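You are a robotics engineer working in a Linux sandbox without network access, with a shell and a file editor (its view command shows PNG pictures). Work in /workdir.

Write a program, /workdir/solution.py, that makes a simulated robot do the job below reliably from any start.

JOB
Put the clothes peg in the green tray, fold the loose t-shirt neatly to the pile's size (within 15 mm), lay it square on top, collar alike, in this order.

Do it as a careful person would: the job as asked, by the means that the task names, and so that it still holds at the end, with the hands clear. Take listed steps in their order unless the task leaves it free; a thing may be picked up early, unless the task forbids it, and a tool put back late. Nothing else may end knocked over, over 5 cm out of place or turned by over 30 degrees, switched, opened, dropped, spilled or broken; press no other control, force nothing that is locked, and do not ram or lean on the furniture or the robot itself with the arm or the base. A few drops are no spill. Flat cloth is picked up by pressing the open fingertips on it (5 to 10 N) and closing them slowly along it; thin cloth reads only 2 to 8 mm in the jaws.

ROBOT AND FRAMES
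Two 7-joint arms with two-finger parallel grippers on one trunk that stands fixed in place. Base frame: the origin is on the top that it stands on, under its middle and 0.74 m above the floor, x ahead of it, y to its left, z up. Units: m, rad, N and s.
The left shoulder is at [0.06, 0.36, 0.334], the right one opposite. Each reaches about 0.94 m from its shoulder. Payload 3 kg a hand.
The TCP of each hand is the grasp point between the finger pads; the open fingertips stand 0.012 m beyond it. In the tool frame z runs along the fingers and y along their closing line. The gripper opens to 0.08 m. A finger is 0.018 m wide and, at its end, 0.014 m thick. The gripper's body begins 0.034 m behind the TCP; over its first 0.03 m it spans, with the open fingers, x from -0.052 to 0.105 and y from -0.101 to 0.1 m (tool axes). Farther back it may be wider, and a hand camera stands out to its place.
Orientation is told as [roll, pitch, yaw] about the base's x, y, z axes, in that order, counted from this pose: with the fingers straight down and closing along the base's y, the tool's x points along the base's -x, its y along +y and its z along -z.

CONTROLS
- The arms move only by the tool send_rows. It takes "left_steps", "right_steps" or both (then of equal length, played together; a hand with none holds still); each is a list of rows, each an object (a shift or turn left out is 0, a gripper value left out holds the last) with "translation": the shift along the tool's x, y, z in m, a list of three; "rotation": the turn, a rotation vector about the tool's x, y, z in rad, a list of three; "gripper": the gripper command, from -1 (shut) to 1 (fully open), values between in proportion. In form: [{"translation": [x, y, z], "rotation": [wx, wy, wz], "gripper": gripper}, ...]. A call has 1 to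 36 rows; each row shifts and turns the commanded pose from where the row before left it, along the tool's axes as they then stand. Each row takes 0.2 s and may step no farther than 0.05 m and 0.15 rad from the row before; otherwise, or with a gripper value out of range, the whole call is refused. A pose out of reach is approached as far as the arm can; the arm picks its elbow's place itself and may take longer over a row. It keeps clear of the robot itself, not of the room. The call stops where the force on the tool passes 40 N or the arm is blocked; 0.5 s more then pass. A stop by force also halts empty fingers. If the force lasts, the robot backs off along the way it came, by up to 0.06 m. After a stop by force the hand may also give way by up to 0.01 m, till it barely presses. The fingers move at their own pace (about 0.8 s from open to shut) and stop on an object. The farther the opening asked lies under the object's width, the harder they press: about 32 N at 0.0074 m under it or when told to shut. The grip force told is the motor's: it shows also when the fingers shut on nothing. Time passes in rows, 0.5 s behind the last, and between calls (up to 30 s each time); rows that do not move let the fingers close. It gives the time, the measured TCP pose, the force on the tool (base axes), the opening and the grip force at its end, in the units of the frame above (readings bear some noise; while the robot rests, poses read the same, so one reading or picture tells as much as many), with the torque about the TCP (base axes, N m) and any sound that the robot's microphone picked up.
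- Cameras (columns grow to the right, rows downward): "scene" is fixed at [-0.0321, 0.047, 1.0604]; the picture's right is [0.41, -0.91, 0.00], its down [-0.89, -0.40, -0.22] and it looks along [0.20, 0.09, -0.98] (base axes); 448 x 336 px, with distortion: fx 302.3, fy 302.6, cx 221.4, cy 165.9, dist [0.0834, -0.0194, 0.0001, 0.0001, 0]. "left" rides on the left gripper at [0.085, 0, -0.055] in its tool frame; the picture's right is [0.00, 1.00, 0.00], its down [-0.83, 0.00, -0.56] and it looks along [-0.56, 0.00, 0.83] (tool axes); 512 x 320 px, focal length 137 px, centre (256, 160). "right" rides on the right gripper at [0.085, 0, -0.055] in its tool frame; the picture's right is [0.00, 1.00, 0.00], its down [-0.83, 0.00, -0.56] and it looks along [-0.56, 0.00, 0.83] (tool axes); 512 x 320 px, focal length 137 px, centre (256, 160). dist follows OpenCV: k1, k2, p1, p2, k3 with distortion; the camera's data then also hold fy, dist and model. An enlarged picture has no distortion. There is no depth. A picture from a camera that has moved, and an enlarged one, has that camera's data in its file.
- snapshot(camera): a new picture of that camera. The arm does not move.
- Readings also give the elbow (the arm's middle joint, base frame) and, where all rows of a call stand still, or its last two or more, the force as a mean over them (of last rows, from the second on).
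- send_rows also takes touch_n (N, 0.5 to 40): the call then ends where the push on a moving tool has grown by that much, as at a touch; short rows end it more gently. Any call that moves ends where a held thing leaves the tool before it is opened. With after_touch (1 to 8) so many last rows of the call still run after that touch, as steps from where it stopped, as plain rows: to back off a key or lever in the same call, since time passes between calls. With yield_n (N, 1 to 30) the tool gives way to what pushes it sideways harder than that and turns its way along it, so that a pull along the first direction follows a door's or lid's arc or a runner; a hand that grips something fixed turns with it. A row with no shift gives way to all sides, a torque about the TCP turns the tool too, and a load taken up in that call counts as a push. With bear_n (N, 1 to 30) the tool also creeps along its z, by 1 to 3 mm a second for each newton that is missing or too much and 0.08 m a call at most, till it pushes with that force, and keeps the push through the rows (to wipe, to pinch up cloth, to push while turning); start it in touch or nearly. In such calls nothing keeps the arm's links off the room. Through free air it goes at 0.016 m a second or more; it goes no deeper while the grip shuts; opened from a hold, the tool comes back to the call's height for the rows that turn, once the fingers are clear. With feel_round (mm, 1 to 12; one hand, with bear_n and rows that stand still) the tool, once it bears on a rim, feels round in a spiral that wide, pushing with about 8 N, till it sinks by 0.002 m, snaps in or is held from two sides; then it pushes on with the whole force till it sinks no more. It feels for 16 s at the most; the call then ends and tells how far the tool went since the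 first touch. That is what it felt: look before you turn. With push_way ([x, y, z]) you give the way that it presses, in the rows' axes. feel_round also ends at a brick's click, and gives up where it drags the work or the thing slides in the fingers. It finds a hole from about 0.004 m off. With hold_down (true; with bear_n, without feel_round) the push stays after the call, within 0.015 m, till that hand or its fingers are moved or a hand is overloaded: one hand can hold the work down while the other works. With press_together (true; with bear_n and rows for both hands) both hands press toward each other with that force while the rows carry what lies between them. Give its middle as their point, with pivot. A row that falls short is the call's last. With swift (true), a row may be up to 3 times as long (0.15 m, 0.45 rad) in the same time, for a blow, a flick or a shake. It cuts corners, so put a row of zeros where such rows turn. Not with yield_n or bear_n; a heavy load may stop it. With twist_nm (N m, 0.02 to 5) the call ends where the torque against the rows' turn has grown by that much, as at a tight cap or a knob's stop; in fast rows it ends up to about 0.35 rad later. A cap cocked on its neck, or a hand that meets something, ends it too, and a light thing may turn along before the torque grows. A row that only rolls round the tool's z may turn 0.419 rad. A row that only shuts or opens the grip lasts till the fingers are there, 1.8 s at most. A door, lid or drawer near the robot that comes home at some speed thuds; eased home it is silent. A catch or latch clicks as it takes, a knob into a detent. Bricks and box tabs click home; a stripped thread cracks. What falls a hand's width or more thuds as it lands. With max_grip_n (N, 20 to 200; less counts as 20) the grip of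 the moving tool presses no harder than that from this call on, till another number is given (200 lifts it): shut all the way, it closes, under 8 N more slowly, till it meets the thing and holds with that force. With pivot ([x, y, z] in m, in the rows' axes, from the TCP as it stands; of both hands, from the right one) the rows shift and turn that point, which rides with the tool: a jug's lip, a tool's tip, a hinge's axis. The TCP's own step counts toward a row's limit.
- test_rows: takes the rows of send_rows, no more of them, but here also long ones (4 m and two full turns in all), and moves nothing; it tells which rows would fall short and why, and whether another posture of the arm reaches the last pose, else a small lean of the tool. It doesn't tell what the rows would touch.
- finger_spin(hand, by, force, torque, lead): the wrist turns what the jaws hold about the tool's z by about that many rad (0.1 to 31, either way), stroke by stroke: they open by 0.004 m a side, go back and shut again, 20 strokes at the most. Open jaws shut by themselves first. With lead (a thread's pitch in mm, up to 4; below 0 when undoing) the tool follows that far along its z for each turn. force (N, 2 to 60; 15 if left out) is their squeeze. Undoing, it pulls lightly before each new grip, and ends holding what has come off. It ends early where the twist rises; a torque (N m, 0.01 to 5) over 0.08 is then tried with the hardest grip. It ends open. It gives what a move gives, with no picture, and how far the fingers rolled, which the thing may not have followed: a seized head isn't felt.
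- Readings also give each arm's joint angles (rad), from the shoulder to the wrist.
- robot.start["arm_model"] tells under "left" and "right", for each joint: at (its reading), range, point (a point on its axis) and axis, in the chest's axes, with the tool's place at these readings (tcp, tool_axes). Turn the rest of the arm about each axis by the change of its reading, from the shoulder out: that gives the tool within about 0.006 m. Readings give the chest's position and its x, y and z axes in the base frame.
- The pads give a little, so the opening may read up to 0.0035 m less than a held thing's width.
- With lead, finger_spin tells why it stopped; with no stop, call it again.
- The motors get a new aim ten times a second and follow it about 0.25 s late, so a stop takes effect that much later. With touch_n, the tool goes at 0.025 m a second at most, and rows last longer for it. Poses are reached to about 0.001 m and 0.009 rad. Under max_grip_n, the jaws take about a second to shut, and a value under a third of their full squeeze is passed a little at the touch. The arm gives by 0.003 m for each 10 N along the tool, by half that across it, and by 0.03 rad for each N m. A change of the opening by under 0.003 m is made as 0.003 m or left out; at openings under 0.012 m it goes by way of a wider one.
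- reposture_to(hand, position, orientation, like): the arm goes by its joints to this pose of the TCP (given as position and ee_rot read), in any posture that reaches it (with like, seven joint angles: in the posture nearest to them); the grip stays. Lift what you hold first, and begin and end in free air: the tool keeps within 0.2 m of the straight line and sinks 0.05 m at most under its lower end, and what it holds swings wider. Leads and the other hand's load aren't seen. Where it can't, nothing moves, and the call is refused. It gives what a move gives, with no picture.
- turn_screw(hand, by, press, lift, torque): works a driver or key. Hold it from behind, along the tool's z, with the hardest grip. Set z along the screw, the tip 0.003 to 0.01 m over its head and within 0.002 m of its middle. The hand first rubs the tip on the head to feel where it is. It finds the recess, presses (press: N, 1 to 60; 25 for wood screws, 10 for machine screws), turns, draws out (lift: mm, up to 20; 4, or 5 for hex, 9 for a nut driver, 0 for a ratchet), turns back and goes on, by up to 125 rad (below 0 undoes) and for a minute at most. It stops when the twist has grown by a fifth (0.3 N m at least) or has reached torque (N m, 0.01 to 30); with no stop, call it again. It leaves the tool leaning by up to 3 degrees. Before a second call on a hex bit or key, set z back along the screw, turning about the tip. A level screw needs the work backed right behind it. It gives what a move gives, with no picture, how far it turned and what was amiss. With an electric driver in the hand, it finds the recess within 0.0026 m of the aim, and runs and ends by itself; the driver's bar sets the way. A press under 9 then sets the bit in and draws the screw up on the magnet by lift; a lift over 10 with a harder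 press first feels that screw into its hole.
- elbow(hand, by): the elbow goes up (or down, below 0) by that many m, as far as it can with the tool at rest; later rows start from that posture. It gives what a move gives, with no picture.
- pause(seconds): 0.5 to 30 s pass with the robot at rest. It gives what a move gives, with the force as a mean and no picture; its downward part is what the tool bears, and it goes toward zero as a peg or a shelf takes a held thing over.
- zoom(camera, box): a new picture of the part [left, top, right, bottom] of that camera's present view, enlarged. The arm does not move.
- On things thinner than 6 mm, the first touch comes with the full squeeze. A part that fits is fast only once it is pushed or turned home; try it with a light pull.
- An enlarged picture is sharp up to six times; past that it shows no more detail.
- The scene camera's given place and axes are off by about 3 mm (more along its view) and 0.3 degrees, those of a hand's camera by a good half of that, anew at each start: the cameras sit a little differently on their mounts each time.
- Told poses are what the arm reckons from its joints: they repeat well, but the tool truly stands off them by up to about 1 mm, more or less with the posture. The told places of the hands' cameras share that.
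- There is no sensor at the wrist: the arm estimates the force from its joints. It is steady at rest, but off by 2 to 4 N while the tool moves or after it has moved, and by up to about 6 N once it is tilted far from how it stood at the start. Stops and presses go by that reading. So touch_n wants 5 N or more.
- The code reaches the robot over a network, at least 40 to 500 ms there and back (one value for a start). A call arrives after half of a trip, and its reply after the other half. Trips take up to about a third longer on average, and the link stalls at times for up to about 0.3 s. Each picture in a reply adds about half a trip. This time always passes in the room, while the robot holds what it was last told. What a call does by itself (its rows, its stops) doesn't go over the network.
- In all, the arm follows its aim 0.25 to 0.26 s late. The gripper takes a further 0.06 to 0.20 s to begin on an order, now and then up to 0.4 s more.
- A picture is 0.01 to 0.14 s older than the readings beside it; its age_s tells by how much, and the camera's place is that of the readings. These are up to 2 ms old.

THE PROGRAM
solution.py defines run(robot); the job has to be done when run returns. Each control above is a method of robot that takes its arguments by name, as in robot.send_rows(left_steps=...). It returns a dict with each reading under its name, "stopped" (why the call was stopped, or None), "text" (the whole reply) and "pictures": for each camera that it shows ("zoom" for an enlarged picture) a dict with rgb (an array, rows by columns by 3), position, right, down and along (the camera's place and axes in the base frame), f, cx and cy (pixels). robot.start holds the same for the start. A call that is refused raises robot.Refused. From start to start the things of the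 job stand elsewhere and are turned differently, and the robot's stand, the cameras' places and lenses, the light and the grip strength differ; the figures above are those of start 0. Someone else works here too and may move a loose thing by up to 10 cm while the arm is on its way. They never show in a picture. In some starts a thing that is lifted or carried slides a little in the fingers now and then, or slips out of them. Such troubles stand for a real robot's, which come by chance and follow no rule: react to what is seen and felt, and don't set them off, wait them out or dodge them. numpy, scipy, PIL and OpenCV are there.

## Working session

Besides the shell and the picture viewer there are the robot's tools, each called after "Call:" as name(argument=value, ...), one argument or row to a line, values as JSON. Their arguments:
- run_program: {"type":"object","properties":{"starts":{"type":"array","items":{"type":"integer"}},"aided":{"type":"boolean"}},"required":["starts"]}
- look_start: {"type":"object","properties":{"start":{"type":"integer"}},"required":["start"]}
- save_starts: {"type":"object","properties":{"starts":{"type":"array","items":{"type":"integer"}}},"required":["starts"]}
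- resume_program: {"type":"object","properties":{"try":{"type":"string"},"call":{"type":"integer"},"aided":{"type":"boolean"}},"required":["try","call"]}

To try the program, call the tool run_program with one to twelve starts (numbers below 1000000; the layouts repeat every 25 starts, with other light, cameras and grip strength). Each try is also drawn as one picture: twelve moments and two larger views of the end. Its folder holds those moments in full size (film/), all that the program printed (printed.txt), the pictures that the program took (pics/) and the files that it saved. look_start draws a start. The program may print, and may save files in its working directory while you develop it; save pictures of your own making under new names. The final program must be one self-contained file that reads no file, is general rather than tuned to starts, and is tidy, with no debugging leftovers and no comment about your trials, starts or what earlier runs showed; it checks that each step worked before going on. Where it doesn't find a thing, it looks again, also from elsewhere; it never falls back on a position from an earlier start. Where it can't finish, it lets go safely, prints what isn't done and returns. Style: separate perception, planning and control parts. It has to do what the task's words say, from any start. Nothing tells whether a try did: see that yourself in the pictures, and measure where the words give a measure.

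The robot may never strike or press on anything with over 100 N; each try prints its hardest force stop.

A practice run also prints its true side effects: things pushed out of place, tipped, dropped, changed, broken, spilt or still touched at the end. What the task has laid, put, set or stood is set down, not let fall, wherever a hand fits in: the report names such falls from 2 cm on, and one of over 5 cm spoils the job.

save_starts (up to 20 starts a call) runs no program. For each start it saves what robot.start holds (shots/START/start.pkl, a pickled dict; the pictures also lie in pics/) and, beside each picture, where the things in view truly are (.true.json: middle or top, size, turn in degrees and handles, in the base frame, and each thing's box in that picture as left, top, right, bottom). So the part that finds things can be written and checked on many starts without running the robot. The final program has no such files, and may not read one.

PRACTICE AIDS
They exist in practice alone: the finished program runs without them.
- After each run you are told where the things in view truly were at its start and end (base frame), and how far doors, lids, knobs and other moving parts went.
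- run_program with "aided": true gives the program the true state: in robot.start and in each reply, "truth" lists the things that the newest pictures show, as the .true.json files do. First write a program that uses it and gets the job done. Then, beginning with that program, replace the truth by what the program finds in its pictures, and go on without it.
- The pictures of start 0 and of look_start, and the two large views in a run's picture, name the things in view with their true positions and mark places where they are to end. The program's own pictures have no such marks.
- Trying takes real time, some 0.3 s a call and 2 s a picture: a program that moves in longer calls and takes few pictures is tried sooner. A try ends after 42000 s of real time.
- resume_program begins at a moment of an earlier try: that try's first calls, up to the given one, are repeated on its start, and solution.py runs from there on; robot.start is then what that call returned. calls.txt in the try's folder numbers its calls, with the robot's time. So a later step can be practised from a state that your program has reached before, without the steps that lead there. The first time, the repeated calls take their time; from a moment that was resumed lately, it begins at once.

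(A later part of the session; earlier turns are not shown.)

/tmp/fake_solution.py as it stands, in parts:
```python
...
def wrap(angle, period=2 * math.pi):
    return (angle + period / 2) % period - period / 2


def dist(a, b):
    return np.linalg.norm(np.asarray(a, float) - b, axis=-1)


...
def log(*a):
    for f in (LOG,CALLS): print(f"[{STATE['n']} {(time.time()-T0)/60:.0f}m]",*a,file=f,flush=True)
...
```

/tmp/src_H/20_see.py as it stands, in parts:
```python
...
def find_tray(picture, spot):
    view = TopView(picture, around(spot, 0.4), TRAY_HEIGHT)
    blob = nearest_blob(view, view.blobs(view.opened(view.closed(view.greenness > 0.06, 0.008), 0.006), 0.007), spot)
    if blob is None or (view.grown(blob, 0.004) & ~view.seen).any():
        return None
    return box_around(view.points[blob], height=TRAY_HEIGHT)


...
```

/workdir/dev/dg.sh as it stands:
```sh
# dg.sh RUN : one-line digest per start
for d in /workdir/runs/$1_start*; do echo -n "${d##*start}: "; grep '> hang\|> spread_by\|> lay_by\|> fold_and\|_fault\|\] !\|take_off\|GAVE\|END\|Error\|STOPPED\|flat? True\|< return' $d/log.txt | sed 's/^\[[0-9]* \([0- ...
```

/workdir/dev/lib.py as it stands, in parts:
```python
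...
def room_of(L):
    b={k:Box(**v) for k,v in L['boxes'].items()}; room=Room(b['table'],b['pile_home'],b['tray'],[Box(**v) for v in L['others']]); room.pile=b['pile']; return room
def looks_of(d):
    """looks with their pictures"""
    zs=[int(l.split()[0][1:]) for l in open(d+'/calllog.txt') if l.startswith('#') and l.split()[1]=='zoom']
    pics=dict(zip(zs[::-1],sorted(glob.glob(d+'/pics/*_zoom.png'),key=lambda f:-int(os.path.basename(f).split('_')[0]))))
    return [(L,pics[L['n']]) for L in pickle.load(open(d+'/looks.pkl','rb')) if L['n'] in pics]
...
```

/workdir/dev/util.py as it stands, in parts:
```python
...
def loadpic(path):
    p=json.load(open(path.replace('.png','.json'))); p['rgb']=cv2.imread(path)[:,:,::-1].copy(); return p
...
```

View /tmp/t.png

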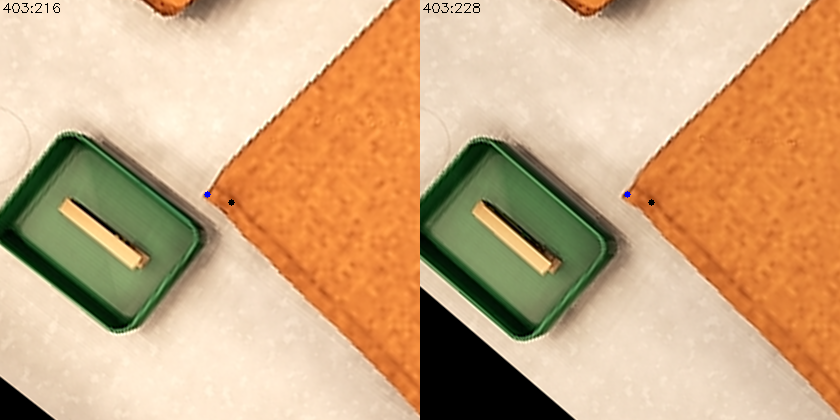

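```bash
cd /workdir; wc src/*; sed -n 1,420p src/50_plan.py
```

```text
   107    356   3014 src/10_geom.py
   231   1472  12296 src/20_see.py
   183   1240  10003 src/30_cloth.py
   363   2712  22195 src/40_arm.py
   674   4709  38422 src/50_plan.py
   270   1552  14283 src/60_control.py
   409   2093  21246 src/70_job.py
  2237  14134 121459 total


# ================================================================ planning: the room and where things can go

SHIRT_EDGE = np.array([(0, 0.159), (0.08, 0.159), (0.16, 0.159), (0.25, 0.2), (0.33, 0.24), (0.385, 0.15), (0.41, 0.09),
                       (0.43, 0.04)])
SPREAD_EDGE = np.array([(-0.01, 0.16), (0.08, 0.16), (0.16, 0.17), (0.25, 0.21), (0.33, 0.24), (0.36, 0.15), (0.38, 0.05)])
RUMPLED_EDGE = np.array([(0.0, 0.16), (0.08, 0.16), (0.17, 0.18), (0.26, 0.18)])
TRAIL_EDGE = np.array([(-0.09, 0.03), (-0.03, 0.06), (0.04, 0.09), (0.11, 0.1), (0.2, 0.1)])
STACKING_EDGE = np.array([(-0.06, 0.06), (0.46, 0.1)])
FINGERS_AT_HEM = [(-0.035, 0.15)]
EDGE_INSET, SIDE_INSET, RUMPLED_LENGTH = 0.024, 0.017, 0.24
SPREAD_SPAN, SPREAD_DEPTH, HANG_DRAG = 0.45, 0.33, 0.32


def covered_by(edge):
    """Points all over a shape of which one edge is given; the other one is its mirror image."""
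    return np.vstack([edge * [1, share] for share in (1, 0.72, 0.36, 0, -0.36, -0.72, -1)])


def area_points(box, spacing=0.04):
    grid = np.meshgrid(*[np.linspace(-s / 2, s / 2, math.ceil(s / spacing) + 1) for s in box.size])
    return box.world(np.stack(grid, -1).reshape(-1, 2))


def moved(box, centre, angle=None):
    return Box(centre, box.angle if angle is None else angle, box.size, box.height)


class Room:
    """The table and what stands on it. The wall runs behind the long edge that is farther from the pile."""

    def __init__(self, table, pile, tray, others):
        if table.size[1] > table.size[0]:
            table = Box(table.centre, table.angle + math.pi / 2, table.size[::-1])
        if table.local(pile.centre)[1] > 0:
            table = Box(table.centre, table.angle + math.pi, table.size)
        self.table, self.pile, self.pile_home, self.tray, self.others = table, pile, pile, tray, others

    def things(self):
        return [self.pile, self.tray, *self.others]

    def level(self, point):
        return max([thing.height for thing in self.things() if thing.gap(point) < 0.02], default=0.0)

    def wall_gap(self, points):
        """Distance from the wall, which is set back a little over the table's length."""
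        local = self.table.local(points)
        inside = self.table.size[0] / 2 - 0.03 - np.abs(local[..., 0])
        before = self.table.size[1] / 2 - 0.015 - local[..., 1]
        jamb = np.hypot(np.maximum(inside, 0), np.maximum(before, 0)) + np.minimum(np.maximum(inside, before), 0)
        return np.minimum(before + 0.095, jamb)

    def fixed_gap(self, points):
        """Distance from everything on the table but the pile."""
        gaps = [dist(points, base) - BASE_RADIUS for base in SHOULDER.values()] + [dist(points, POST_FOOT) - POST_RADIUS]
        return np.min(gaps + [thing.gap(points) for thing in [self.tray, *self.others]], 0)

    def ease(self, hand, points):
        """A rule of thumb for how far (m) points lie inside the area in which a hand can pinch."""
        reach = dist(points, SHOULDER[hand])
        return np.min([reach - 0.2, 0.8 - reach, dist(points, SHOULDER[OTHER[hand]]) - 0.2, dist(points, POST_FOOT) - 0.125,
                       self.wall_gap(points) - 0.11, points[..., 0] - 0.04, *[t.gap(points) - 0.08 for t in self.others]], 0)

    def pair_ease(self, left, right):
        """The same for both hands at once, whose arms must not cross."""
        gaps, sides = [], []
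        for point, start, end in ((left, SHOULDER["right"], right), (right, SHOULDER["left"], left)):
            arm = end - start
            share = np.clip(((point - start) * arm).sum(-1) / (arm * arm).sum(-1), 0, 1)
            gaps.append(dist(point, start + share[..., None] * arm))
            sides.append((left_of(arm) * (point - start)).sum(-1))
        apart = np.where((sides[0] < 0) & (sides[1] > 0), -1, 1) * np.minimum(*gaps)
        return np.min([self.ease("left", left), self.ease("right", right), (apart - 0.03) / 2], 0)


class Placements:
    """All ways to put a frame on the table before the robot, thinned out by one demand after another."""

    def __init__(self, room, step, turn):
        grid = np.meshgrid(np.arange(0.04, 0.72, step), np.arange(-0.5, 0.5, step), np.radians(np.arange(0, 360, turn)))
        self.room, self.origin, self.angle = room, np.stack(grid[:2], -1).reshape(-1, 2), grid[2].ravel()
        self.least, self.total = np.full(len(self.angle), 1.0), np.zeros(len(self.angle))
        self.demand(-room.table.gap(self.origin))

    def at(self, along, across):
        way = direction(self.angle)
        return self.origin + along * way + across * left_of(way)

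    def demand(self, margin):
        self.least, self.total = np.minimum(self.least, margin), self.total + np.minimum(margin, 0.06)
        self.keep(self.least >= min(-0.025, self.least.max() - 0.02))

    def keep(self, chosen):
        self.origin, self.angle, self.least, self.total = (a[chosen] for a in (self.origin, self.angle, self.least, self.total))

    def pair(self, along, across):
        """Ease with the left hand at that place and the right hand at its mirror image."""
        return self.room.pair_ease(self.at(along, across), self.at(along, -across))

    def clear(self, points, with_pile):
        """Demands that points lie free of other things."""
        self.keep(np.argsort(-self.score())[:6000])
        cover = np.stack([self.at(*point) for point in points], 1)
        self.demand(np.minimum(self.room.fixed_gap(cover) + 0.005, self.room.pile.gap(cover) if with_pile else 1).min(1))

    def score(self):
        return self.least + 0.007 * self.total

    def best(self, count=1):
        """The best frames that differ from each other, each with its least margin."""
        score, chosen = self.score(), []
        while len(chosen) < count and score.max() > -1:
            i = score.argmax()
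            chosen.append((Box(self.origin[i], self.angle[i], (0, 0)), self.least[i]))
            score[dist(self.origin, self.origin[i]) + 0.2 * np.abs(wrap(self.angle - self.angle[i])) < 0.035] = -1
        return chosen


def flat_places(room, side, with_pile=True):
    """Where the shirt can be laid by its hem, the left hand on the given side, and then be folded and taken away."""
    places, corner = Placements(room, 0.0125, 5), BODY_WIDTH / 2 - 0.01
    places.demand(places.pair(0.017, side * corner))
    places.demand(places.pair(0.4, side * corner) + 0.03)
    for sign in (1, -1):
        for point in ((0.017, sign * corner), (0.3, sign * 0.205), (0.385, sign * 0.074)):
            places.demand(-room.table.gap(places.at(*point)))
        ends = [(places.at(0.017, sign * a), places.at(0.3, sign * b)) for a, b in ((corner, 0.205), (0.04, -0.015))]
        places.demand(np.max([np.min([room.pair_ease(*two[::order]) for two in ends], 0) for order in (1, -1)], 0))
    for grip, goal in ((0.39, -0.04), (0.17, 0.445)):
        places.demand(np.max([np.minimum(places.pair(grip, s * 0.07), places.pair(goal, s * 0.07)) for s in (1, -1)], 0))
    places.demand(0.06 * np.cos(heading(room.pile.centre - places.at(0.2, 0)) - places.angle))
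    places.clear(covered_by(np.r_[FINGERS_AT_HEM, SHIRT_EDGE]), with_pile)
    places.clear(covered_by(STACKING_EDGE), False)
    return places


def swap_places(room, side):
    """Where the shirt can be put down by its hem, rumpled, so that the hands can change corners."""
    places, corner = Placements(room, 0.02, 10), BODY_WIDTH / 2 - 0.01
    for sign in (1, -1):
        places.demand(places.pair(0.017, sign * corner))
        places.demand(-room.table.gap(places.at(0, sign * corner)) - 0.01)
        places.demand(0.03 - room.table.gap(places.at(RUMPLED_LENGTH, sign * corner)))
    places.demand(places.pair(RUMPLED_LENGTH, side * corner) + 0.02)
    places.clear(covered_by(np.r_[FINGERS_AT_HEM, RUMPLED_EDGE]), True)
    return places


def spread_places(room, side, with_pile=True):
    """Where the shirt can be laid by two far corners so that its trailing end can be taken up next."""
    places = Placements(room, 0.02, 10)
    places.demand(places.pair(SPREAD_DEPTH, side * SPREAD_SPAN / 2) + 0.01)
    places.demand(places.pair(0.02, side * 0.15))
    places.demand(places.pair(-0.05, side * SPREAD_SPAN / 2) + 0.045)
    for sign in (1, -1):
        places.demand(-room.table.gap(places.at(0, sign * 0.16)) - 0.01)
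        places.demand(-room.table.gap(places.at(SPREAD_DEPTH, sign * SPREAD_SPAN / 2)) - 0.005)
    places.clear(covered_by(SPREAD_EDGE), with_pile)
    return places


def hang_places(room, holder, near):
    """Where one hand can let the shirt's lowest point touch down and draw it out, for the other hand to take."""
    places = Placements(room, 0.02, 10)
    places.demand(room.ease(holder, places.at(-0.07, 0)) + 0.01)
    for tail in ((0.0, 0.0), (0.1, 0.04), (0.1, -0.04)):
        hands = {holder: places.at(HANG_DRAG, 0), OTHER[holder]: places.at(*tail)}
        places.demand(room.pair_ease(**hands))
        places.demand(-room.table.gap(places.at(*tail)) - 0.04)
    towards = unit(SHOULDER[holder] - SHOULDER[OTHER[holder]])
    places.demand(0.1 * direction(places.angle) @ towards - 0.01)
    places.clear(covered_by(TRAIL_EDGE), True)
    places.least = np.minimum(places.least, 0.05) - 0.05 * dist(places.at(0.19, 0), near)
    return places


# ================================================================ planning: moves

HOVER, PINCH_HEIGHT, BITE, BOTH_LAYERS = 0.115, 0.0138, 0.032, 0.0026
PINCH_TURNS, CROSS_GRIPS, LAST_ROLL = (0.0, math.pi / 2), (0.072, 0.076), 0.35


class Move:
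    """Waypoints of one hand or both from taking hold to letting go, how far each may be bent, and how to let go.

    Hanging cloth is left to come to rest before the landing, which is made of so many last waypoints.
    The retreat gives the stops after the wipe: what share of it the hand has gone back, and how far it has risen."""

    def __init__(self, paths, slack, step=0.035, inward=(0.0, 0.0), thickness=0.0, release=0.02, wipe=(0.0, 0.0),
                 twist=0.7, either_way=True, landing=0, retreat=((0.0, 0.04),)):
        self.paths, self.slack = {hand: np.array(path) for hand, path in paths.items()}, list(slack)
        self.step, self.inward, self.release, self.wipe = step, np.array(inward), release, np.array(wipe)
        self.thickness, self.twist, self.either_way, self.landing = thickness, twist, either_way, landing
        self.retreat = np.array([pose(-back * self.wipe, rise, 0.0) for back, rise in retreat])

    def pinch_start(self, grip):
        """The pose of the open hand, and how far it goes along the fingers' line as they close.

        At an edge the inner finger thus stands still, so that it does not draw the cloth along."""
        line = tool_axes(grip[3:])[:, 1]
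        sweep = np.clip(2 * line[:2] @ self.inward, -1, 1) * BITE / 2
        return np.r_[grip[:3] - sweep * line + [0, 0, tip_rise(grip[4])], grip[3:]], sweep

    def landing_spot(self):
        return np.mean([path[[-1 - self.landing, -1], :2] for path in self.paths.values()], (0, 1))

    def in_full(self):
        """The paths with two more waypoints at each end: free air, where two hands keep well apart, and the approach
        before the hold; the wipe and free air after letting go."""
        paths = {}
        for hand, path in self.paths.items():
            wiped = path[-1] + pose(self.wipe, 0.0, 0.0)
            ends = np.array([raised(end, end[2] + HOVER * (end[2] < HOVER)) for end in (path[0], wiped)])
            if len(self.paths) == 2:
                apart = (path - self.paths[OTHER[hand]])[[0, -1], :2]
                ends[:, :2] += unit(apart) * np.maximum(0.24 - dist(apart, 0), 0)[:, None] / 2
            paths[hand] = np.vstack([ends[0], raised(path[0], min(path[0, 2] + 0.04, ends[0, 2])), path, wiped, ends[1]])
        return paths, [LOW, self.slack[0], *self.slack, self.slack[-1], LOW]


def bar(left, right, z):
    """The line between the two hands: its middle, height, heading from right to left, and half its length."""
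    return np.r_[(left + right) / 2, z, math.pi / 2 + wrap(heading(left - right) - math.pi / 2), dist(left, right) / 2]


def bar_in(frame, along, across, z):
    """The bar with the left hand at that place in a frame and the right hand at its mirror image."""
    return bar(frame.world([along, across]), frame.world([along, -across]), z)


def paths_of(bars):
    """Waypoints of both hands for a series of bars; the fingers close across the bar."""
    return {hand: [pose(b[:2] + sign * b[4] * direction(b[3]), b[2], b[3]) for b in bars]
            for hand, sign in zip(HANDS, (1, -1))}


def lift_to(start, goal, lean=(0.0, 0.0)):
    """Bars that rise from start to the height of goal and turn over to it."""
    first = start + np.r_[lean, 0.5 * (goal[2] - start[2]), 0, 0]
    top = np.r_[0.75 * first[:2] + 0.25 * goal[:2], goal[2], start[3], (start[4] + goal[4]) / 2]
    legs = math.ceil(abs(goal[3] - start[3]) / 0.5 + 1e-6)
    return [first, *np.linspace(top, goal, legs + 1)]


def pinch_pose(room, corner, turn):
    """A hold just inside a corner, or as much farther in as keeps the fingers off other things."""
    points = corner.point + np.arange(0.014, 0.1, 0.012)[:, None] * corner.inward
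    gaps = np.minimum(room.fixed_gap(points), room.pile.gap(points))
    return pose(points[np.argmax(np.minimum(gaps, 0.033))], PINCH_HEIGHT, heading(corner.inward) + turn)


def hang_move(hand, grip, frame):
    """Lifts the shirt by one point till it hangs free, then draws it out on the table with its lowest point last."""
    yaw = grip[5] + wrap(frame.angle - grip[5], math.pi)
    stops = [(-0.07, 0.58), (-0.07, 0.53), (HANG_DRAG, 0.22)]
    path = [grip, raised(grip, 0.3)] + [pose(frame.world([along, 0]), z, yaw) for along, z in stops]
    return Move({hand: path}, [PINCHING, ALOFT, ALOFT, ALOFT, ALOFT], step=0.045)


def spread_move(grips, span, frame, side):
    """Draws two held points apart in the air and lays what hangs between them on the table."""
    across = side * min(span, SPREAD_SPAN) / 2
    stops = [(-0.06, 0.44), (-0.06, 0.33), (SPREAD_DEPTH - 0.05, 0.07), (SPREAD_DEPTH, 0.025)]
    lay = [bar_in(frame, along, across, z) for along, z in stops]
    start = bar(grips["left"][:2], grips["right"][:2], np.mean([grip[2] for grip in grips.values()]))
    lift = lift_to(start, lay[0])
    paths = {hand: np.array(path) for hand, path in paths_of([start, *lift, *lay[1:]]).items()}
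    for hand, path in paths.items():
        twist = wrap(grips[hand][5] - start[3], math.pi)
        path[:, 5] += grips[hand][5] - start[3] - twist
        path[1, 5] += twist / 2
        path[0] = grips[hand]
    return Move(paths, [PINCHING] + [ALOFT] * (len(lift) + 1) + [LOW, SETTING_DOWN], step=0.04, release=0.035,
                wipe=0.03 * direction(frame.angle), landing=3)


def hem_move(left, right, inward, frame, side, length=SHIRT_LENGTH):
    """Lifts the shirt by the corners of its hem and lays it down collar first, with the hem at the frame's origin."""
    grips = [a + SIDE_INSET * unit(b - a) + EDGE_INSET * inward for a, b in ((left, right), (right, left))]
    across = side * (BODY_WIDTH / 2 - SIDE_INSET)
    stops = [(length + 0.015, 0.47), (length + 0.005, 0.43), (0.085, 0.1), (0.0, 0.022)]
    lay = [bar_in(frame, 0.015 + along, across, z) for along, z in stops]
    start = bar(*grips, PINCH_HEIGHT)
    lift = lift_to(start, lay[0], 0.1 * inward)
    return Move(paths_of([start, *lift, *lay[1:]]), [PINCHING] + [ALOFT] * (len(lift) + 1) + [LOW, SETTING_DOWN],
                step=0.04, inward=inward, release=0.018, wipe=-0.03 * direction(frame.angle), landing=3)


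def fold_arc(grip, goal, yaw, z_end, steepness):
    rise = steepness * dist(grip, goal) / 2
    heights = [PINCH_HEIGHT, 0.02 + 0.6 * rise, 0.022 + rise, max(0.022 + 0.55 * rise, z_end + 0.01), z_end]
    return [pose(grip + share * (goal - grip), z, yaw) for share, z in zip((0, 0.15, 0.5, 0.85, 1), heights)]


def left_hand_left(moves):
    """Two-handed moves, first those in which the arms cross least."""
    return sorted(moves, key=lambda move: (move.paths["right"] - move.paths["left"])[:, 1].mean())


def fold_moves(arcs, wipe, **manner):
    """A fold along two arcs, for either sharing of them between the hands."""
    return left_hand_left(Move(dict(zip(HANDS, arcs[::order])), [PINCHING, LOW, LOW, LOW, SETTING_DOWN], step=0.03,
                               inward=unit(wipe), wipe=wipe, **manner) for order in (1, -1))


def sleeve_grip(room, shape, side):
    """Where a sleeve is taken: near its edge, or as much farther in as keeps the fingers off other things."""
    along = 0.315 if side * shape.edge(side, 0.29, 0.32).mean() > BODY_WIDTH / 2 + 0.02 else 0.33
    outer = min(side * shape.edge(side, along - 0.01, along + 0.01).mean() - EDGE_INSET, 0.2)
    grips = np.linspace((along, outer), (along - 0.03, outer - 0.01), 7) * [1, side]
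    return grips[np.argmax(np.minimum(room.fixed_gap(shape.frame.world(grips + [0, side * 0.04])), 0.016))]


def side_fold_moves(room, shape, side, lines):
    """Folds one side with its sleeve, so that the fold lies that far across at the hem and at the sleeve."""
    hem = shape.edge(side, 0.015, 0.04).mean() - side * EDGE_INSET
    grips = [(shape.end(-1, hem - side * 0.02, hem).mean() + SIDE_INSET, hem), sleeve_grip(room, shape, side)]
    arcs = [fold_arc(shape.at(a, c), shape.at(a, 2 * line + side * bend - c), shape.frame.angle, z_end, 0.85)
            for (a, c), line, bend, z_end in zip(grips, lines, (0.013, 0.018), (0.028, 0.034))]
    return fold_moves(arcs, -side * 0.02 * left_of(direction(shape.frame.angle)), thickness=BOTH_LAYERS)


def cross_fold_moves(shape, length):
    """Folds the collar's end of a strip, which keeps the given length, over onto the hem's end.

    The fingers take in the slanting edges of the flaps. The arc is high, so that the half that stays is not drawn along.
    A finger may end up inside a flap, so the cloth is slackened before the hands rise."""
    neck, off_middle = shape.neck()
    line, middle = neck - length - 0.012, (off_middle + shape.middle(neck - 0.08, neck - 0.04).mean()) / 2
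    stops, moves = ((0, PINCH_HEIGHT), (0.2, 0.11), (0.55, 0.18), (0.85, 0.125), (1, 0.032)), []
    for half in CROSS_GRIPS:
        arcs = []
        for across in (half, -half):
            shoulder = np.median(shape.end(1, middle + 0.8 * across, middle + 1.1 * across))
            inset = abs(shape.edge(np.sign(across), neck - 0.08, neck - 0.05).mean() - middle) - half
            along = np.clip(shoulder - max(0.028, 1.15 * inset + 0.012), neck - 0.07, neck - 0.036)
            grip, goal = shape.at(along, middle + across), shape.at(2 * line - along, across)
            arcs.append([pose(grip + share * (goal - grip), z, shape.frame.angle + math.pi / 2) for share, z in stops])
        moves += fold_moves(arcs, -0.03 * direction(shape.frame.angle), retreat=((0.4, 0.004), (0.53, 0.04), (0.67, 0.07)))
    return moves


def stack_moves(package, pile):
    """Takes the folded shirt by the corners of its fold and draws it up onto the pile, the collar trailing.

    The hands go high enough not to drag the pile along, and so low that the loose ends never hang free."""
    half, end, moves = max(package.width(0.02, 0.05).mean() / 2 - 0.016, 0.07), 0.013 - pile.size[0] / 2, []
    stops = ((0.14, 0.12), (end + 0.07, 0.125), (end + 0.027, 0.074), (end, 0.032))
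    for across in (half, -half):
        bars = [bar_in(package.frame, EDGE_INSET + back, across, z) for back, z in ((0.0, 0.0162), (0.02, 0.08))]
        paths = paths_of(bars + [bar_in(pile, along, across, pile.height + z) for along, z in stops])
        for path in paths.values():
            path[-1][3] = LAST_ROLL * math.sin(pile.angle - path[-1][5])
        moves.append(Move(paths, [PINCHING] + [LEANING] * 5, step=0.025, inward=direction(package.frame.angle),
                          thickness=1.3 * BOTH_LAYERS, release=0.03, wipe=-0.02 * direction(pile.angle), twist=0.4))
    return left_hand_left(moves)


def ideal_shape(frame, half_width=1.0):
    """The outline that a shirt lying in a frame has once it is folded in to a half width."""
    edge = cut(np.r_[SHIRT_EDGE, SHIRT_EDGE[::-1] * [1, -1], SHIRT_EDGE[:1]], [80] * 16)
    return Shape(frame.world(np.clip(edge, (0.0, -half_width), (1.0, half_width))), frame.centre, frame.angle)


def hem_corners(frame, side):
    """The corners of the hem of a shirt lying in a frame, the one on the given side first."""
    return [frame.world([0, sign * BODY_WIDTH / 2]) for sign in (side, -side)]


class Workplace:
    """Frames in which the shirt can be worked on while the pile stands where it does, each with the left hand's side."""

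    START, LANDING, WHOLE = slice(5), slice(-6, None), slice(None)

    def __init__(self, planner):
        self.planner, self.room = planner, planner.room

    def rehearsed(self, places, steps_at):
        """The best of some places in which the arms have room for all steps; a step is a choice of moves and a part."""
        options, rated = [(margin, frame, side) for side in (1, -1) for frame, margin in places(self.room, side).best(9)], []
        for margin, frame, side in sorted(options, key=lambda option: -option[0]):
            least = margin + 0.015
            for moves, part in steps_at(frame, side):
                least = min(least, self.planner.spare_for(moves, part)) if least > -0.03 else least
            rated.append((least, frame, side))
            if sum(option[0] > 0.006 for option in rated) == 2:
                break
        rated.sort(key=lambda option: -min(option[0], 0.006))
        return [option[1:] for option in rated[:3] if option[0] >= min(rated[0][0] - 0.002, 0.005)]

    def folding(self):
        def steps_at(frame, side):
            flat, strip = ideal_shape(frame), ideal_shape(frame, 0.09)
            package = Shape(strip.outline, frame.world([0.19, 0]), frame.angle + math.pi)
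            return [(cross_fold_moves(strip, 0.233)[2:], self.WHOLE),
                    ([hem_move(*hem_corners(frame, side), direction(frame.angle), frame, side)], self.LANDING),
                    (stack_moves(package, stacking_place(package, self.room.pile)), self.WHOLE),
                    *[(side_fold_moves(self.room, flat, sign, (sign * 0.09,) * 2), self.WHOLE) for sign in (1, -1)]]

        return self.rehearsed(flat_places, steps_at)

    def swapping(self):
        def steps_at(frame, side):
            inward = direction(frame.angle)
            return [([hem_move(*hem_corners(frame, -side), inward, *self.folding[0])], self.WHOLE),
                    ([hem_move(*hem_corners(frame, side), inward, frame, side, RUMPLED_LENGTH)], self.LANDING)]

        return self.rehearsed(swap_places, steps_at)

    def spreading(self):
        def steps_at(frame, side):
            grips = {hand: path[0] for hand, path in paths_of([bar_in(frame, 0.2, side * 0.2, PINCH_HEIGHT)]).items()}
            return [([spread_move(grips, SPREAD_SPAN, frame, side)], self.LANDING),
                    ([hem_move(*hem_corners(frame, side), direction(frame.angle), frame, side)], self.START)]

        return self.rehearsed(spread_places, steps_at)
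```

```bash
cd /workdir; sed -n 420,530p src/50_plan.py; sh dev/dg.sh 067 | cut -c1-900
```

```text
        return self.rehearsed(spread_places, steps_at)

    def hardship(self, grips, frame, side):
        """A rule of thumb for how hard it is to carry a hem from two grips, the left one first, into a frame."""
        turn = bar(*hem_corners(frame, side), 0)[3] - bar(*grips, 0)[3]
        return abs(turn) - 40 * min(self.room.pair_ease(*grips), 0)

    def laying_holds(self, hem, face_up):
        """For each folding place, the grips by which a hem has to be taken for the shirt to land there face down."""
        return [(hem[::-side if face_up else side], frame, side) for frame, side in self.folding]

    def turning_moves(self, hem, face_up):
        """Moves that put the hem down on its way to a folding place, for the hands to take it anew; the easiest first.

        Each is given with where the hem then lies and whether the face is then up."""
        options = []
        for grab, (frame, side) in itertools.product((1, -1), 2 * (self.swapping + self.spreading)):
            after = hem_corners(frame, 1), face_up == (grab == side)
            legs = self.hardship(hem[::grab], frame, side), min(self.hardship(*hold) for hold in self.laying_holds(*after))
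            move = hem_move(*hem[::grab], unit(left_of(hem[1] - hem[0])), frame, side, RUMPLED_LENGTH)
            options.append((max(legs) + 0.5 * legs[1], move, after))
        return {move: after for _, move, after in sorted(options, key=lambda option: option[0])}


def handover_place(room, cloth):
    """A free spot on the table that both hands reach, as a box without size."""
    spots = area_points(WORK_AREA, 0.02)
    margins = [room.ease(hand, spots) - 0.1 for hand in HANDS] + [
        gap - 0.1 for gap in (-room.table.gap(spots), room.fixed_gap(spots), room.pile.gap(spots), 0.03 - cloth.depth(spots))]
    return Box(spots[np.argmax(np.min(margins, 0))], 0.0, (0, 0))


def peg_moves(planner, peg, place, tries=4000):
    """Takes the peg across and sets it down along a place; no more askew, leaning or off its middle than the room demands."""
    shares = planner.random.uniform(-1, 1, (5, tries)) * (planner.random.random((5, tries)) < 0.7)
    roll, pitch, turn, skew, offset = shares * np.array([0.25, 0.7, 0.6, 0.4, 0.024])[:, None]
    yaw = peg.angle + turn + math.pi * (np.arange(tries) % 2)
    z, paths, worths = 0.0145 + tip_rise(pitch) + 0.03 * np.abs(roll), [], []
    for hand in HANDS:
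        sweep = wrap(heading(place.centre - SHOULDER[hand]) - heading(peg.centre - SHOULDER[hand]))
        end = yaw + sweep + wrap(place.angle + skew - yaw - sweep, math.pi) * place.size.any()
        grip, goal = peg.centre + offset[:, None] * direction(yaw - turn), place.centre + offset[:, None] * direction(end)
        stops = ((grip, z, yaw), (grip, 0.13, yaw), (goal, 0.2, end), (goal, z + 0.006, end))
        paths.append(np.stack([poses_of(*stop, pitch, roll) for stop in stops], 1))
        spare = planner.standing_spare({hand: paths[-1][:, [0, 1, 3]]}) + [0, 0.015, 0]
        worths.append(np.minimum(spare.min(-1), 0.02) - np.array([0.007, 0.008, 0.007, 0.005, 0.006]) @ np.abs(shares))
    return (Move({HANDS[i // tries]: paths[i // tries][i % tries]}, [RIGID, LOW, LOW, (0.1, 0.15, 0.1)], step=0.045,
                 release=0.028, twist=0.0, either_way=False) for i in np.argsort(-np.concatenate(worths)))


# ================================================================ planning: sliding the tray and the pile

MOST_SLANT, MOST_CURVE, FINGER_REACH, PUSH_LEAN = 0.5, 6.0, 0.003, 0.4


def tray_parking_place(room, cloth):
    """If the tray leaves no room to fold the shirt, a place aside to which it can be slid in a straight line; else None."""
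    if any(flat_places(room, side, False).least.max() > -0.007 for side in (1, -1)):
        return None
    bare = copy.copy(room)
    bare.tray = moved(room.tray, POST_FOOT - 1)
    needed = [places_for(bare, side, False).best()[0][0].world(covered_by(edge))
              for places_for, edge in ((flat_places, SHIRT_EDGE), (spread_places, SPREAD_EDGE)) for side in (1, -1)]
    spots = area_points(room.table, 0.025)
    ways = np.linspace(room.tray.centre, spots, 16)
    gaps = np.min([bare.fixed_gap(ways), room.pile.gap(ways), -room.table.gap(ways), -cloth.depth(ways)], 0) - 0.08
    ease = np.max([room.ease(hand, ways).min(0) for hand in HANDS], 0)
    possible = (gaps.min(0) >= np.minimum(gaps[0], 0)) & (ease > 0)
    aside = dist(spots[:, None], np.vstack([*needed, area_points(room.pile)])).min(1)
    worth = np.minimum(aside, 0.18) - 0.05 * dist(spots, room.tray.centre)
    return moved(room.tray, spots[possible][worth[possible].argmax()]) if possible.any() else None


def tray_moves(tray, goal):
    """Slides the tray with the open fingertips on its floor, one on each side of the peg."""
    ends = [pose(tray.centre, 0.013, tray.angle), pose(goal.centre, 0.013, tray.angle + wrap(goal.angle - tray.angle, math.pi))]
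    return [Move({hand: np.linspace(*ends, 4)}, [RIGID] * 4, twist=0.0) for hand in HANDS]


def arc_places(starts, ends, count):
    """Even steps of a slide round one fixed centre from one place (x, y, angle) to another: centres and angles."""
    starts, change, shares = starts[..., None, :], (ends - starts)[..., None, :], np.linspace(0, 1, count)
    shift, turn = change[..., :2], change[..., 2]
    chord = dist(shift, 0) * shares * np.sinc(shares * turn / (2 * math.pi)) / np.sinc(turn / (2 * math.pi))
    way = direction(heading(shift) + (shares - 1) * turn / 2)
    return starts[..., :2] + chord[..., None] * way, starts[..., 2] + shares * turn


def pile_gap(room, centres, angles, cloth):
    """Room (m) round the pile at many places; cloth is the outline of the loose shirt."""
    outlines = [cut(thing.corners()[[0, 1, 2, 3, 0]], [5] * 4) for thing in (room.tray, *room.others)]
    points = np.vstack([*SHOULDER.values(), POST_FOOT, *outlines, cloth[::1 + len(cloth) // 40]])
    radii, way = np.r_[BASE_RADIUS, BASE_RADIUS, POST_RADIUS, np.zeros(len(points) - 3)], direction(angles)
    over = [np.abs(axis @ points.T - (axis * centres).sum(-1, keepdims=True)) - size / 2
            for axis, size in zip((way, left_of(way)), room.pile.size)]
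    gaps = np.hypot(*np.maximum(over, 0)) + np.minimum(np.maximum(*over), 0) - radii
    return np.minimum(gaps.min(-1), -room.table.gap(centres) - 0.085)


def parking_place(room, cloth):
    """Where the pile leaves enough room to spread and fold the shirt, as near its home as can be."""
    home, scores = room.pile_home, []
    spots = area_points(Box(home.centre, room.table.angle, (0.599, 0.279)), 0.02)
    in_reach = np.max([room.ease(hand, spots) for hand in HANDS], 0) > 0.02
    spots = np.vstack([room.pile.centre, spots[in_reach & (pile_gap(room, spots, home.angle, cloth) > 0.015)]])
    for places_for, edge in ((flat_places, SHIRT_EDGE), (spread_places, SPREAD_EDGE)):
        by_side = []
        for places in (places_for(room, side, False) for side in (1, -1)):
            places.keep(np.argsort(-places.least)[:200])
            cover = np.stack([places.at(*point) for point in covered_by(edge)], 1)
            by_side.append([np.minimum(places.least, moved(home, s).gap(cover).min(1) - 0.012).max() for s in spots])
400: 2m ROUND,h,!hang_and_spread there is no room for the ar,h,27m STOP held thing left the tool,!hang_and_spread what was carried did not ge,h,h,s,l,l,l,74m FLAT,st11,86m STOP held thing left the tool,pk18,! t-shirt was not folded across neatly,94m ROUND,h,!hang_and_spread there is no room for the ar,h,h,s,l,l,l,136m FLAT,st16,! sides were not folded in neatly,140m ROUND,h,    if time.time()-T0>60*CAP: raise TimeoutE,TimeoutError,
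403: 1m ROUND,h,l,18m FLAT,st13,! sides were not folded in neatly,24m ROUND,h,h,s,l,51m STOP  at 85 N ,!lay_by_hem the fingers did not get down to ,l,l,l,66m FLAT,st10,pk07,84m SF0.008,ret True,ret True,88m END,
404: 2m ROUND,h,s,l,l,26m FLAT,st06,pk06,44m SF0.017,ret True,51m ROUND,51m > take_off_pile ,58m < take_off_pile True,h,s,l,76m FLAT,st10,pk06,86m STOP  at 40 N ,92m SF0.007,ret True,ret True,100m END,
406: 1m ROUND,2m STOP  at 40 N ,h,l,l,24m FLAT,25m STOP  at 54 N ,st05,pk07,35m STOP  at 40 N ,42m SF0.007,ret True,ret True,45m END,
408: 1m ROUND,h,l,15m FLAT,st11,pk16,! t-shirt was not folded across neatly,24m ROUND,h,!hang_and_spread there is no room for the ar,h,h,h,s,l,l,80m FLAT,st09,pk11,98m SF0.007,ret True,ret True,101m END,
413: 1m ROUND,h,s,l,l,s,l,34m FLAT,st11,pk10,48m SF0.011,ret True,ret True,52m END,
414: 2m ROUND,h,l,14m STOP  at 41 N ,18m FLAT,st07,pk05,33m SF0.012,ret True,ret True,36m END,
415: 2m ROUND,h,s,l,l,s,l,36m FLAT,st04,pk06,57m SF0.012,ret True,ret True,63m END,
416: 2m ROUND,h,l,l,l,30m FLAT,st33,! sides were not folded in neatly,35m ROUND,h,s,45m STOP held thing left the tool,l,l,62m FLAT,st16,! sides were not folded in neatly,67m ROUND,h,h,l,l,l,s,l,l,116m FLAT,st17,! sides were not folded in neatly,120m ROUND,h,s,l,l,l,140m FLAT,st05,pk11,    if time.time()-T0>60*CAP: raise TimeoutE,TimeoutError,
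421: 1m ROUND,h,h,s,l,27m FLAT,st11,pk05,42m SF0.009,ret True,ret True,51m END,
422: 2m ROUND,h,l,17m FLAT,st12,pk12,! t-shirt was not folded across neatly,27m ROUND,h,!hang_and_spread what was carried did not ge,h,39m STOP held thing left the tool,!hang_and_spread what was carried did not ge,h,h,s,l,73m FLAT,st12,pk05,! fingers got no hold of the shirt,95m ROUND,h,h,s,s,h,s,l,l,138m FLAT,st14,! sides were not folded in neatly,141m ROUND,h,    if time.time()-T0>60*CAP: raise TimeoutE,TimeoutError,
424: 1m ROUND,h,!hang_and_spread there is no room for the ar,h,h,s,s,l,l,l,l,63m FLAT,st14,! sides were not folded in neatly,69m ROUND,h,h,!hang_and_spread there is no room for the ar,h,!hang_and_spread there is no room for the ar,h,h,s,l,l,l,l,l,l,145m FLAT,    if time.time()-T0>60*CAP: raise TimeoutE,TimeoutError,
```

```bash
cd /workdir/runs; for s in 400 408 424; do echo == $s; grep -n "" 067_start$s/calllog.txt | awk '/> hang_and_spread/{buf=""} {buf=buf"\n"$0} /! hang_and_spread there is no room/{print buf; print "-----"}' | grep "cloth Cloth\|choose\|FAILED\|-----\|TRANSIT\|NOROOM\|refit\|rehearsed" | cut -c1-190 | awk '/route choose/{n++; if(n>14) next} /-----/{n=0} {print}' | cut -d: -f2- | sed 's/    route choose/ /' | awk '/^  /{printf "%s;",$0; next} {print "\n"$0}' | grep -v '^$'; done
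```

```text
== 400
[62 2m] < rehearsed ((Box([0.22 0.22],310,[0. 0.]),1),(Box([ 0.4  -0.04],120,[0. 0.]),-1))
[62 2m] choose [0.038] 1 {'right': ([0.224, 0.049], [0.175, 0.014])}
[71 7m] cloth Cloth([0.246 0.085],area 0.024,print False,whole False) hem None
[71 7m] choose [0.013] 1 {'left': ([0.334, 0.135], [0.605, 0.073]), 'right': ([0.176, 0.014], [0.298, -0.184])}
    route refit arms@1/8:-0.027;    route refit arms@1/8:-0.027;    route refit arms@1/8:-0.027;
-----
[331 95m] < rehearsed ((Box([0.22 0.22],310,[0. 0.]),1),(Box([ 0.4  -0.04],120,[0. 0.]),-1))
[331 95m] choose [0.029] 1 {'right': ([0.178, -0.042], [0.175, 0.014])}
[340 99m] cloth Cloth([0.216 0.021],area 0.017,print False,whole False) hem None
  l.under@2/10:-0.018 arms@3/10:-0.016;  arms@1/10:-0.019 r.obase@9/10:-0.016;  arms@1/10:-0.034 r.limit@2/10:0.000;  arms@3/10:-0.031 r.limit@3/10:-0.000;
[340 99m] choose FAILED [-0.018, -0.019, -0.034, -0.031]
-----
== 408
[155 24m] < rehearsed ((Box([0.22 0.26],320,[0. 0.]),1),(Box([0.24 0.26],310,[0. 0.]),1))
[155 24m] choose [0.034] 1 {'right': ([0.383, 0.032], [0.18, -0.017])}
[165 29m] cloth Cloth([0.161 0.01 ],area 0.022,print False,whole False) hem None
  arms@1/11:-0.010 l.limit@1/11:-0.001;  arms@1/11:-0.012 l.limit@1/11:-0.002;  l.wall@7/11:-0.010 arms@1/11:-0.009;  arms@1/11:-0.007 l.limit@3/11:-0.000;
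[165 29m] choose FAILED [-0.01, -0.012, -0.01, -0.007]
-----
== 424
[64 3m] < rehearsed ((Box([0.14 0.  ],340,[0. 0.]),1))
[64 3m] choose [0.008] 1 {'left': ([0.049, -0.121], [0.16, 0.117])}
[73 8m] cloth Cloth([0.204 0.051],area 0.032,print False,whole False) hem None
  l.wall@7/11:-0.102 l.limit@10/11:-0.071;  l.wall@6/11:-0.111 arms@3/11:-0.061;
[73 8m] choose FAILED [-0.101, -0.111]
-----
[333 83m] choose [0.028] 1 {'left': ([0.235, -0.003], [0.16, 0.117])}
[341 86m] cloth Cloth([ 0.235 -0.029],area 0.067,print False,whole False) hem None
  l.wall@7/11:-0.097 r.pile@9/11:-0.031;  l.wall@8/12:-0.092 r.pole@7/12:-0.076;  l.limit@10/11:-0.089 l.wall@7/11:-0.084;  l.wall@5/12:-0.105 r.limit@9/12:-0.022;
[341 86m] choose FAILED [-0.097, -0.093, -0.09, -0.105]
-----
[351 89m] choose [0.027] 1 {'left': ([0.248, 0.017], [0.16, 0.117])}
[360 93m] cloth Cloth([0.191 0.094],area 0.026,print False,whole False) hem None
  arms@3/12:-0.012 l.sign@11/12:-0.004;  l.sign@11/12:-0.013 arms@5/12:-0.001;  arms@1/12:-0.015 l.wall@7/12:-0.006;  arms@3/12:-0.017 l.sign@11/12:-0.013;
[360 93m] choose FAILED [-0.012, -0.013, -0.015, -0.017]
-----
```

```bash
cd /workdir; sed -n '/^def lies_flat/,$p' src/30_cloth.py; cat dev/sz.py; cd dev; export OMP_NUM_THREADS=1; python sz.py 067 | cut -c1-200
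```

```text
def lies_flat(shape, tolerance):
    """Whether the body shows its full width and length, straight, with the shoulders out."""
    length, off_middle = shape.neck()
    sides = [np.abs(side * shape.edge(side, 0.03, 0.2) - BODY_WIDTH / 2).mean() for side in (1, -1)]
    shoulders = [side * shape.edge(side, 0.27, 0.34).mean() for side in (1, -1)]
    return (abs(length - SHIRT_LENGTH) < 0.6 * tolerance and abs(off_middle) < tolerance and max(sides) < tolerance
            and min(shoulders) > BODY_WIDTH / 2 - tolerance and shape.width(0.03, 0.2).mean() > BODY_WIDTH - 0.8 * tolerance)


def strip_fault(strip, width):
    """By how much (m) a shirt with its sides folded in misses the width, straight edges or a collar in the middle."""
    length, off_middle = strip.neck()
    upper = strip.width(0.22, length - 0.05) + TOP_WIDENING
    return max(abs(np.ptp(strip.across) + 0.002 - width), np.abs(upper - width).max(), 0.8 * abs(off_middle),
               0.5 * abs(length - SHIRT_LENGTH))


def package_fault(package, length, width):
    """By how much (m) a folded shirt misses the size, a square fold or a collar in the middle."""
    return max(abs(np.ptp(package.across) + 0.002 - width), 0.7 * abs(package.along.max() - length),
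               0.7 * np.ptp(package.end(-1, -0.07, 0.07)), 0.7 * abs(package.neck()[1]))


def stack_fault(picture, pile):
    """By how much (m) the shirt on the pile stands out over its edges or has its print off the middle."""
    view = TopView(picture, around(pile.centre, 0.5, pile.angle), pile.height + 0.014)
    plain = view.warmth > CLOTH_WARMTH
    blob = nearest_blob(view, view.blobs(view.opened(plain, 0.003), 0.01), pile.centre)
    prints = [] if blob is None else view.blobs(view.opened(blob & ~plain, 0.008), 0.0015)
    if not prints:
        return 1.0
    over = (np.abs(view.local[blob]) - pile.size / 2).max()
    misfit = np.abs(np.ptp(view.local[blob], axis=0) - pile.size - (COLLAR_TIPS, 0)).max()
    return max(over, misfit, 0.7 * abs(view.local[prints[0]][:, 1].mean()))


def fresh_corners(cloth, tried):
    """The corners, first those that are sharp and far from some points."""
    return sorted(cloth.corners(2.7), key=lambda corner: 0.02 * corner.angle - dist(tried, corner.point).min())


def hem_near(cloth, points):
    """The corners of a hem that was put down at two points, in the outline's order; or None."""
    a, b = (min((corner.point for corner in cloth.corners(2.7)), key=functools.partial(dist, point)) for point in points)
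    if dist([a, b], points).max() > 0.07 or not 0.75 < dist(a, b) / BODY_WIDTH < 1.15:
        return None
    return (a, b) if (cloth.centre - a) @ left_of(b - a) > 0 else (b, a)


def outer_corners(cloth, shape):
    """The corners of a laid-out shirt that stand farthest out toward its sleeves."""
    return [max(cloth.corners(2.7), key=lambda corner: shape.frame.local(corner.point) @ [0.45, side]) for side in (1, -1)]


def tail_corner(cloth, drawn):
    """The last tip of cloth that has been drawn out in a direction."""
    tip = cloth.farthest(-drawn)
    corners = [corner for corner in cloth.corners(2.3) if (corner.point - tip) @ drawn < 0.025]
    return min(corners, key=lambda corner: corner.angle * 0.02 + corner.point @ drawn, default=Corner(tip, drawn, math.pi))


def sleeve_tips(cloth, held):
    """For a shirt that was laid down by two points across its body: the deepest corner and the held one far from it."""
    corners = cloth.corners(2.7)
    down = unit(left_of(held[1] - held[0]))
    down = down * np.sign((cloth.centre - held[0]) @ down)
    anchor = max(held, key=lambda point: dist(point, cloth.farthest(down)))
    way = down + 0.8 * unit(sum(held) - 2 * anchor)
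    near = min(corners, key=lambda corner: dist(corner.point, anchor) + 0.01 * corner.angle)
    deep = [corner for corner in corners if (corner.point - anchor) @ down > 0.12] or corners
    return near, max(deep, key=lambda corner: corner.point @ way - 0.02 * corner.angle)
from lib import *
import re
for a in sys.argv[1:]:
  for d in sorted(glob.glob(f'/workdir/runs/{a}_start*')):
    log=open(d+'/log.txt').read(); s=d.split('start')[1]
    if not os.path.exists(d+'/looks.pkl'): continue
    LL=looks_of(d); by={L['n']:(L,f) for L,f in LL if L['stage']!='stack'}; mm=lambda *v:' '.join('%d'%round(1000*x) for x in v)
    for m in re.finditer(r'\[(\d+) \d+m\] shape Shape\(Box\(\[(.*?)\],(-?\d+).*\n(?:.*truth.*\n)?.*(strip|package)_fault (.*)',log):
        L,f=by[int(m[1])]; c=find_cloth(loadpic(f),L['spot'],room_of(L),L['z']); sh=Shape(c.outline,[float(x) for x in m[2].split()],math.radians(int(m[3])))
        if m[4]=='strip':
            st=sh.centred(.03,.36); print(s,'strip W',mm(np.ptp(st.across)),'w',mm(*st.width(.02,.38)[::2]),'neck',mm(*st.neck()),end=' | ' if float(m[5])<=0.0125 else '\n')
        else:
            p=Shape(sh.outline,sh.at(np.median(sh.end(1,-.07,.07)),0),sh.frame.angle+math.pi).centred(.03,.17)
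            print('pkg W',mm(np.ptp(p.across)),'L',mm(p.along.max()),'sq',mm(np.ptp(p.end(-1,-.07,.07))),'neck',mm(*p.neck()),'turn %.0f'%math.degrees(wrap(p.frame.angle-sh.frame.angle+math.pi)),'fold at',mm(np.median(sh.end(1,-.07,.07))))
    for L,f in LL:
        if L['stage']=='stack':
            pile=room_of(L).pile; v=TopView(loadpic(f),around(pile.centre,.5,pile.angle),.056,0.001); b=nearest_blob(v,v.blobs(v.opened(v.warmth>CLOTH_WARMTH,.003),.01),pile.centre); P=v.local[b]
            print('    ',s,'STACK',mm(*np.ptp(P,axis=0)),'lo',mm(*(P.min(0)+pile.size/2)),'hi',mm(*(P.max(0)-pile.size/2)),'pile',mm(*pile.size))
400 strip W 188 w 172 177 187 180 177 neck 430 1 | pkg W 194 L 225 sq 9 neck 218 -25 turn 1 fold at 180
400 strip W 186 w 167 175 177 177 177 neck 435 -20
403 strip W 175 w 170 174 168 163 162 neck 432 0
403 strip W 178 w 167 177 176 171 166 neck 434 -3 | pkg W 180 L 232 sq 4 neck 229 10 turn -1 fold at 180
     403 STACK 233 182 lo -4 -5 hi 1 -11 pile 228 188
404 strip W 182 w 174 173 179 179 174 neck 421 -2 | pkg W 187 L 234 sq 3 neck 229 9 turn 1 fold at 168
404 strip W 175 w 169 173 172 166 166 neck 431 0 | pkg W 179 L 234 sq 7 neck 234 1 turn -1 fold at 178
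     404 STACK 243 205 lo -6 -4 hi 13 15 pile 224 187
     404 STACK 233 181 lo -5 1 hi 4 -4 pile 224 187
406 strip W 187 w 169 186 178 171 173 neck 431 5 | pkg W 194 L 230 sq 5 neck 228 -5 turn -0 fold at 172
     406 STACK 235 197 lo -6 -8 hi 1 -1 pile 228 189
408 strip W 176 w 167 175 174 168 167 neck 434 9 | pkg W 203 L 233 sq 5 neck 231 -12 turn 2 fold at 177
408 strip W 188 w 171 178 179 182 177 neck 434 -4 | pkg W 187 L 218 sq 4 neck 214 -16 turn -1 fold at 181
     408 STACK 226 192 lo -2 -2 hi -2 0 pile 227 190
413 strip W 176 w 168 173 173 171 168 neck 430 9 | pkg W 185 L 246 sq 4 neck 243 -9 turn 0 fold at 173
     413 STACK 238 194 lo -1 -2 hi 11 2 pile 226 190
414 strip W 180 w 172 179 178 174 171 neck 432 -9 | pkg W 185 L 237 sq 2 neck 233 -7 turn 1 fold at 179
     414 STACK 234 190 lo -2 5 hi 6 5 pile 227 189
415 strip W 182 w 173 180 180 174 177 neck 433 -4 | pkg W 183 L 238 sq 7 neck 233 -2 turn -1 fold at 182
     415 STACK 230 199 lo 0 2 hi 4 13 pile 225 188
416 strip W 213 w 172 178 178 179 204 neck 431 -17
416 strip W 193 w 182 187 182 181 192 neck 431 -4
416 strip W 194 w 175 186 188 193 188 neck 432 -4
416 strip W 187 w 178 186 182 175 173 neck 431 -4 | pkg W 197 L 216 sq 3 neck 215 -3 turn 2 fold at 174
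421 strip W 176 w 166 173 174 168 167 neck 435 -3 | pkg W 181 L 238 sq 5 neck 237 -7 turn -0 fold at 177
     421 STACK 237 198 lo -3 2 hi 8 10 pile 227 189
422 strip W 191 w 178 189 190 177 169 neck 431 5 | pkg W 199 L 235 sq 8 neck 231 -12 turn 2 fold at 176
422 strip W 184 w 181 183 181 173 166 neck 434 -4 | pkg W 187 L 227 sq 7 neck 225 5 turn 0 fold at 181
422 strip W 185 w 173 177 180 182 182 neck 436 -17
424 strip W 191 w 180 185 184 184 185 neck 436 3
```

```bash
cd /workdir; sed -n '/^def find_tray/,/^def find_peg/p' src/20_see.py; cd dev; export OMP_NUM_THREADS=1; cat > tr.py <<'E'
from lib import *
for a in sys.argv[1:]:
  for d in sorted(glob.glob(f'/workdir/runs/{a}*')):
    last=None; log=open(d+'/log.txt').read().split('\n'); out=[]; k=0
    LL=looks_of(d)
    for L,f in LL:
        room=room_of(L); t=find_tray(loadpic(f),room.tray.centre)
        if t is None: continue
        k+=1
        last=last or (room.tray,0)
        dd=dist(t.centre,last[0].centre); da=math.degrees(wrap(t.angle-last[0].angle,math.pi))
        if dd>0.005 or abs(da)>4:
            steps=[l.split('> ')[1].split()[0][:9] for l in log if '] > ' in l and last[1]<=int(l[1:].split()[0])<L['n']]
            out.append(f"{last[1]}-{L['n']} {L['stage']} {dd*1000:.0f}mm {da:.0f}deg {(t.size*1000).round()} {steps}")
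        last=(t,L['n'])
    print(d[-3:],k,'/',len(LL),*out,sep='\n    ' if out else ' ')
E
python tr.py 067_start400 067_start408 067_start416 067_start406 067_start414
```

```text
def find_tray(picture, spot):
    view = TopView(picture, around(spot, 0.4), TRAY_HEIGHT)
    blob = nearest_blob(view, view.blobs(view.opened(view.closed(view.greenness > 0.06, 0.008), 0.006), 0.007), spot)
    if blob is None or (view.grown(blob, 0.004) & ~view.seen).any():
        return None
    return box_around(view.points[blob], height=TRAY_HEIGHT)


def find_pile(picture, spot, height=PILE_HEIGHT):
    """The box round a folded shirt, its first axis toward the collar, and the share of the box that the shirt fills."""
    view = TopView(picture, around(spot, 0.5), height - PILE_HEIGHT / 2, 0.001)
    cloth = ndimage.binary_fill_holes(view.warmth > CLOTH_WARMTH)
    depth = ndimage.distance_transform_edt(cloth) * view.step
    core = nearest_blob(view, view.blobs(depth > 0.055, 1e-4), spot)
    if core is None:
        return None, 0.0
    blob = cloth & (ndimage.distance_transform_edt(~core) * view.step < 0.09)
    blob = view.blobs(view.opened(blob, 0.008), 0)[0]
    if (view.grown(blob, 0.003) & ~view.seen).any():
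        return None, 0.0
    points = view.points[blob]
    box = box_around(points, height=height)
    for _ in range(2):
        along, across = box.local(view.outline(blob)).T
        sides = [(np.abs(along) < 0.35 * box.size[0]) & (sign * across > 0) for sign in (1, -1)]
        slope = np.mean([np.polyfit(along[side], across[side], 1)[0] for side in sides])
        box = box_around(points, box.angle + slope, height)
    along = box.local(points)[:, 0]
    if along[np.abs(along) > box.size[0] / 2 - 0.02].mean() > 0:
        box.angle = wrap(box.angle + math.pi)
    return box, len(points) * view.step ** 2 / box.size.prod()


def find_peg(picture, area, allowed, z=0.0):
400
    16
    /
    36
    160-214 lay_flat 31mm 9deg [132. 108.] ['spread_by', 'lay_by_he', 'lay_by_he']
408 10 / 25
416
    13
    /
    43
    64-108 lay_flat 15mm -10deg [133. 109.] ['hang_and_', 'lay_by_he']
406 3 / 10
414 3 / 9
```

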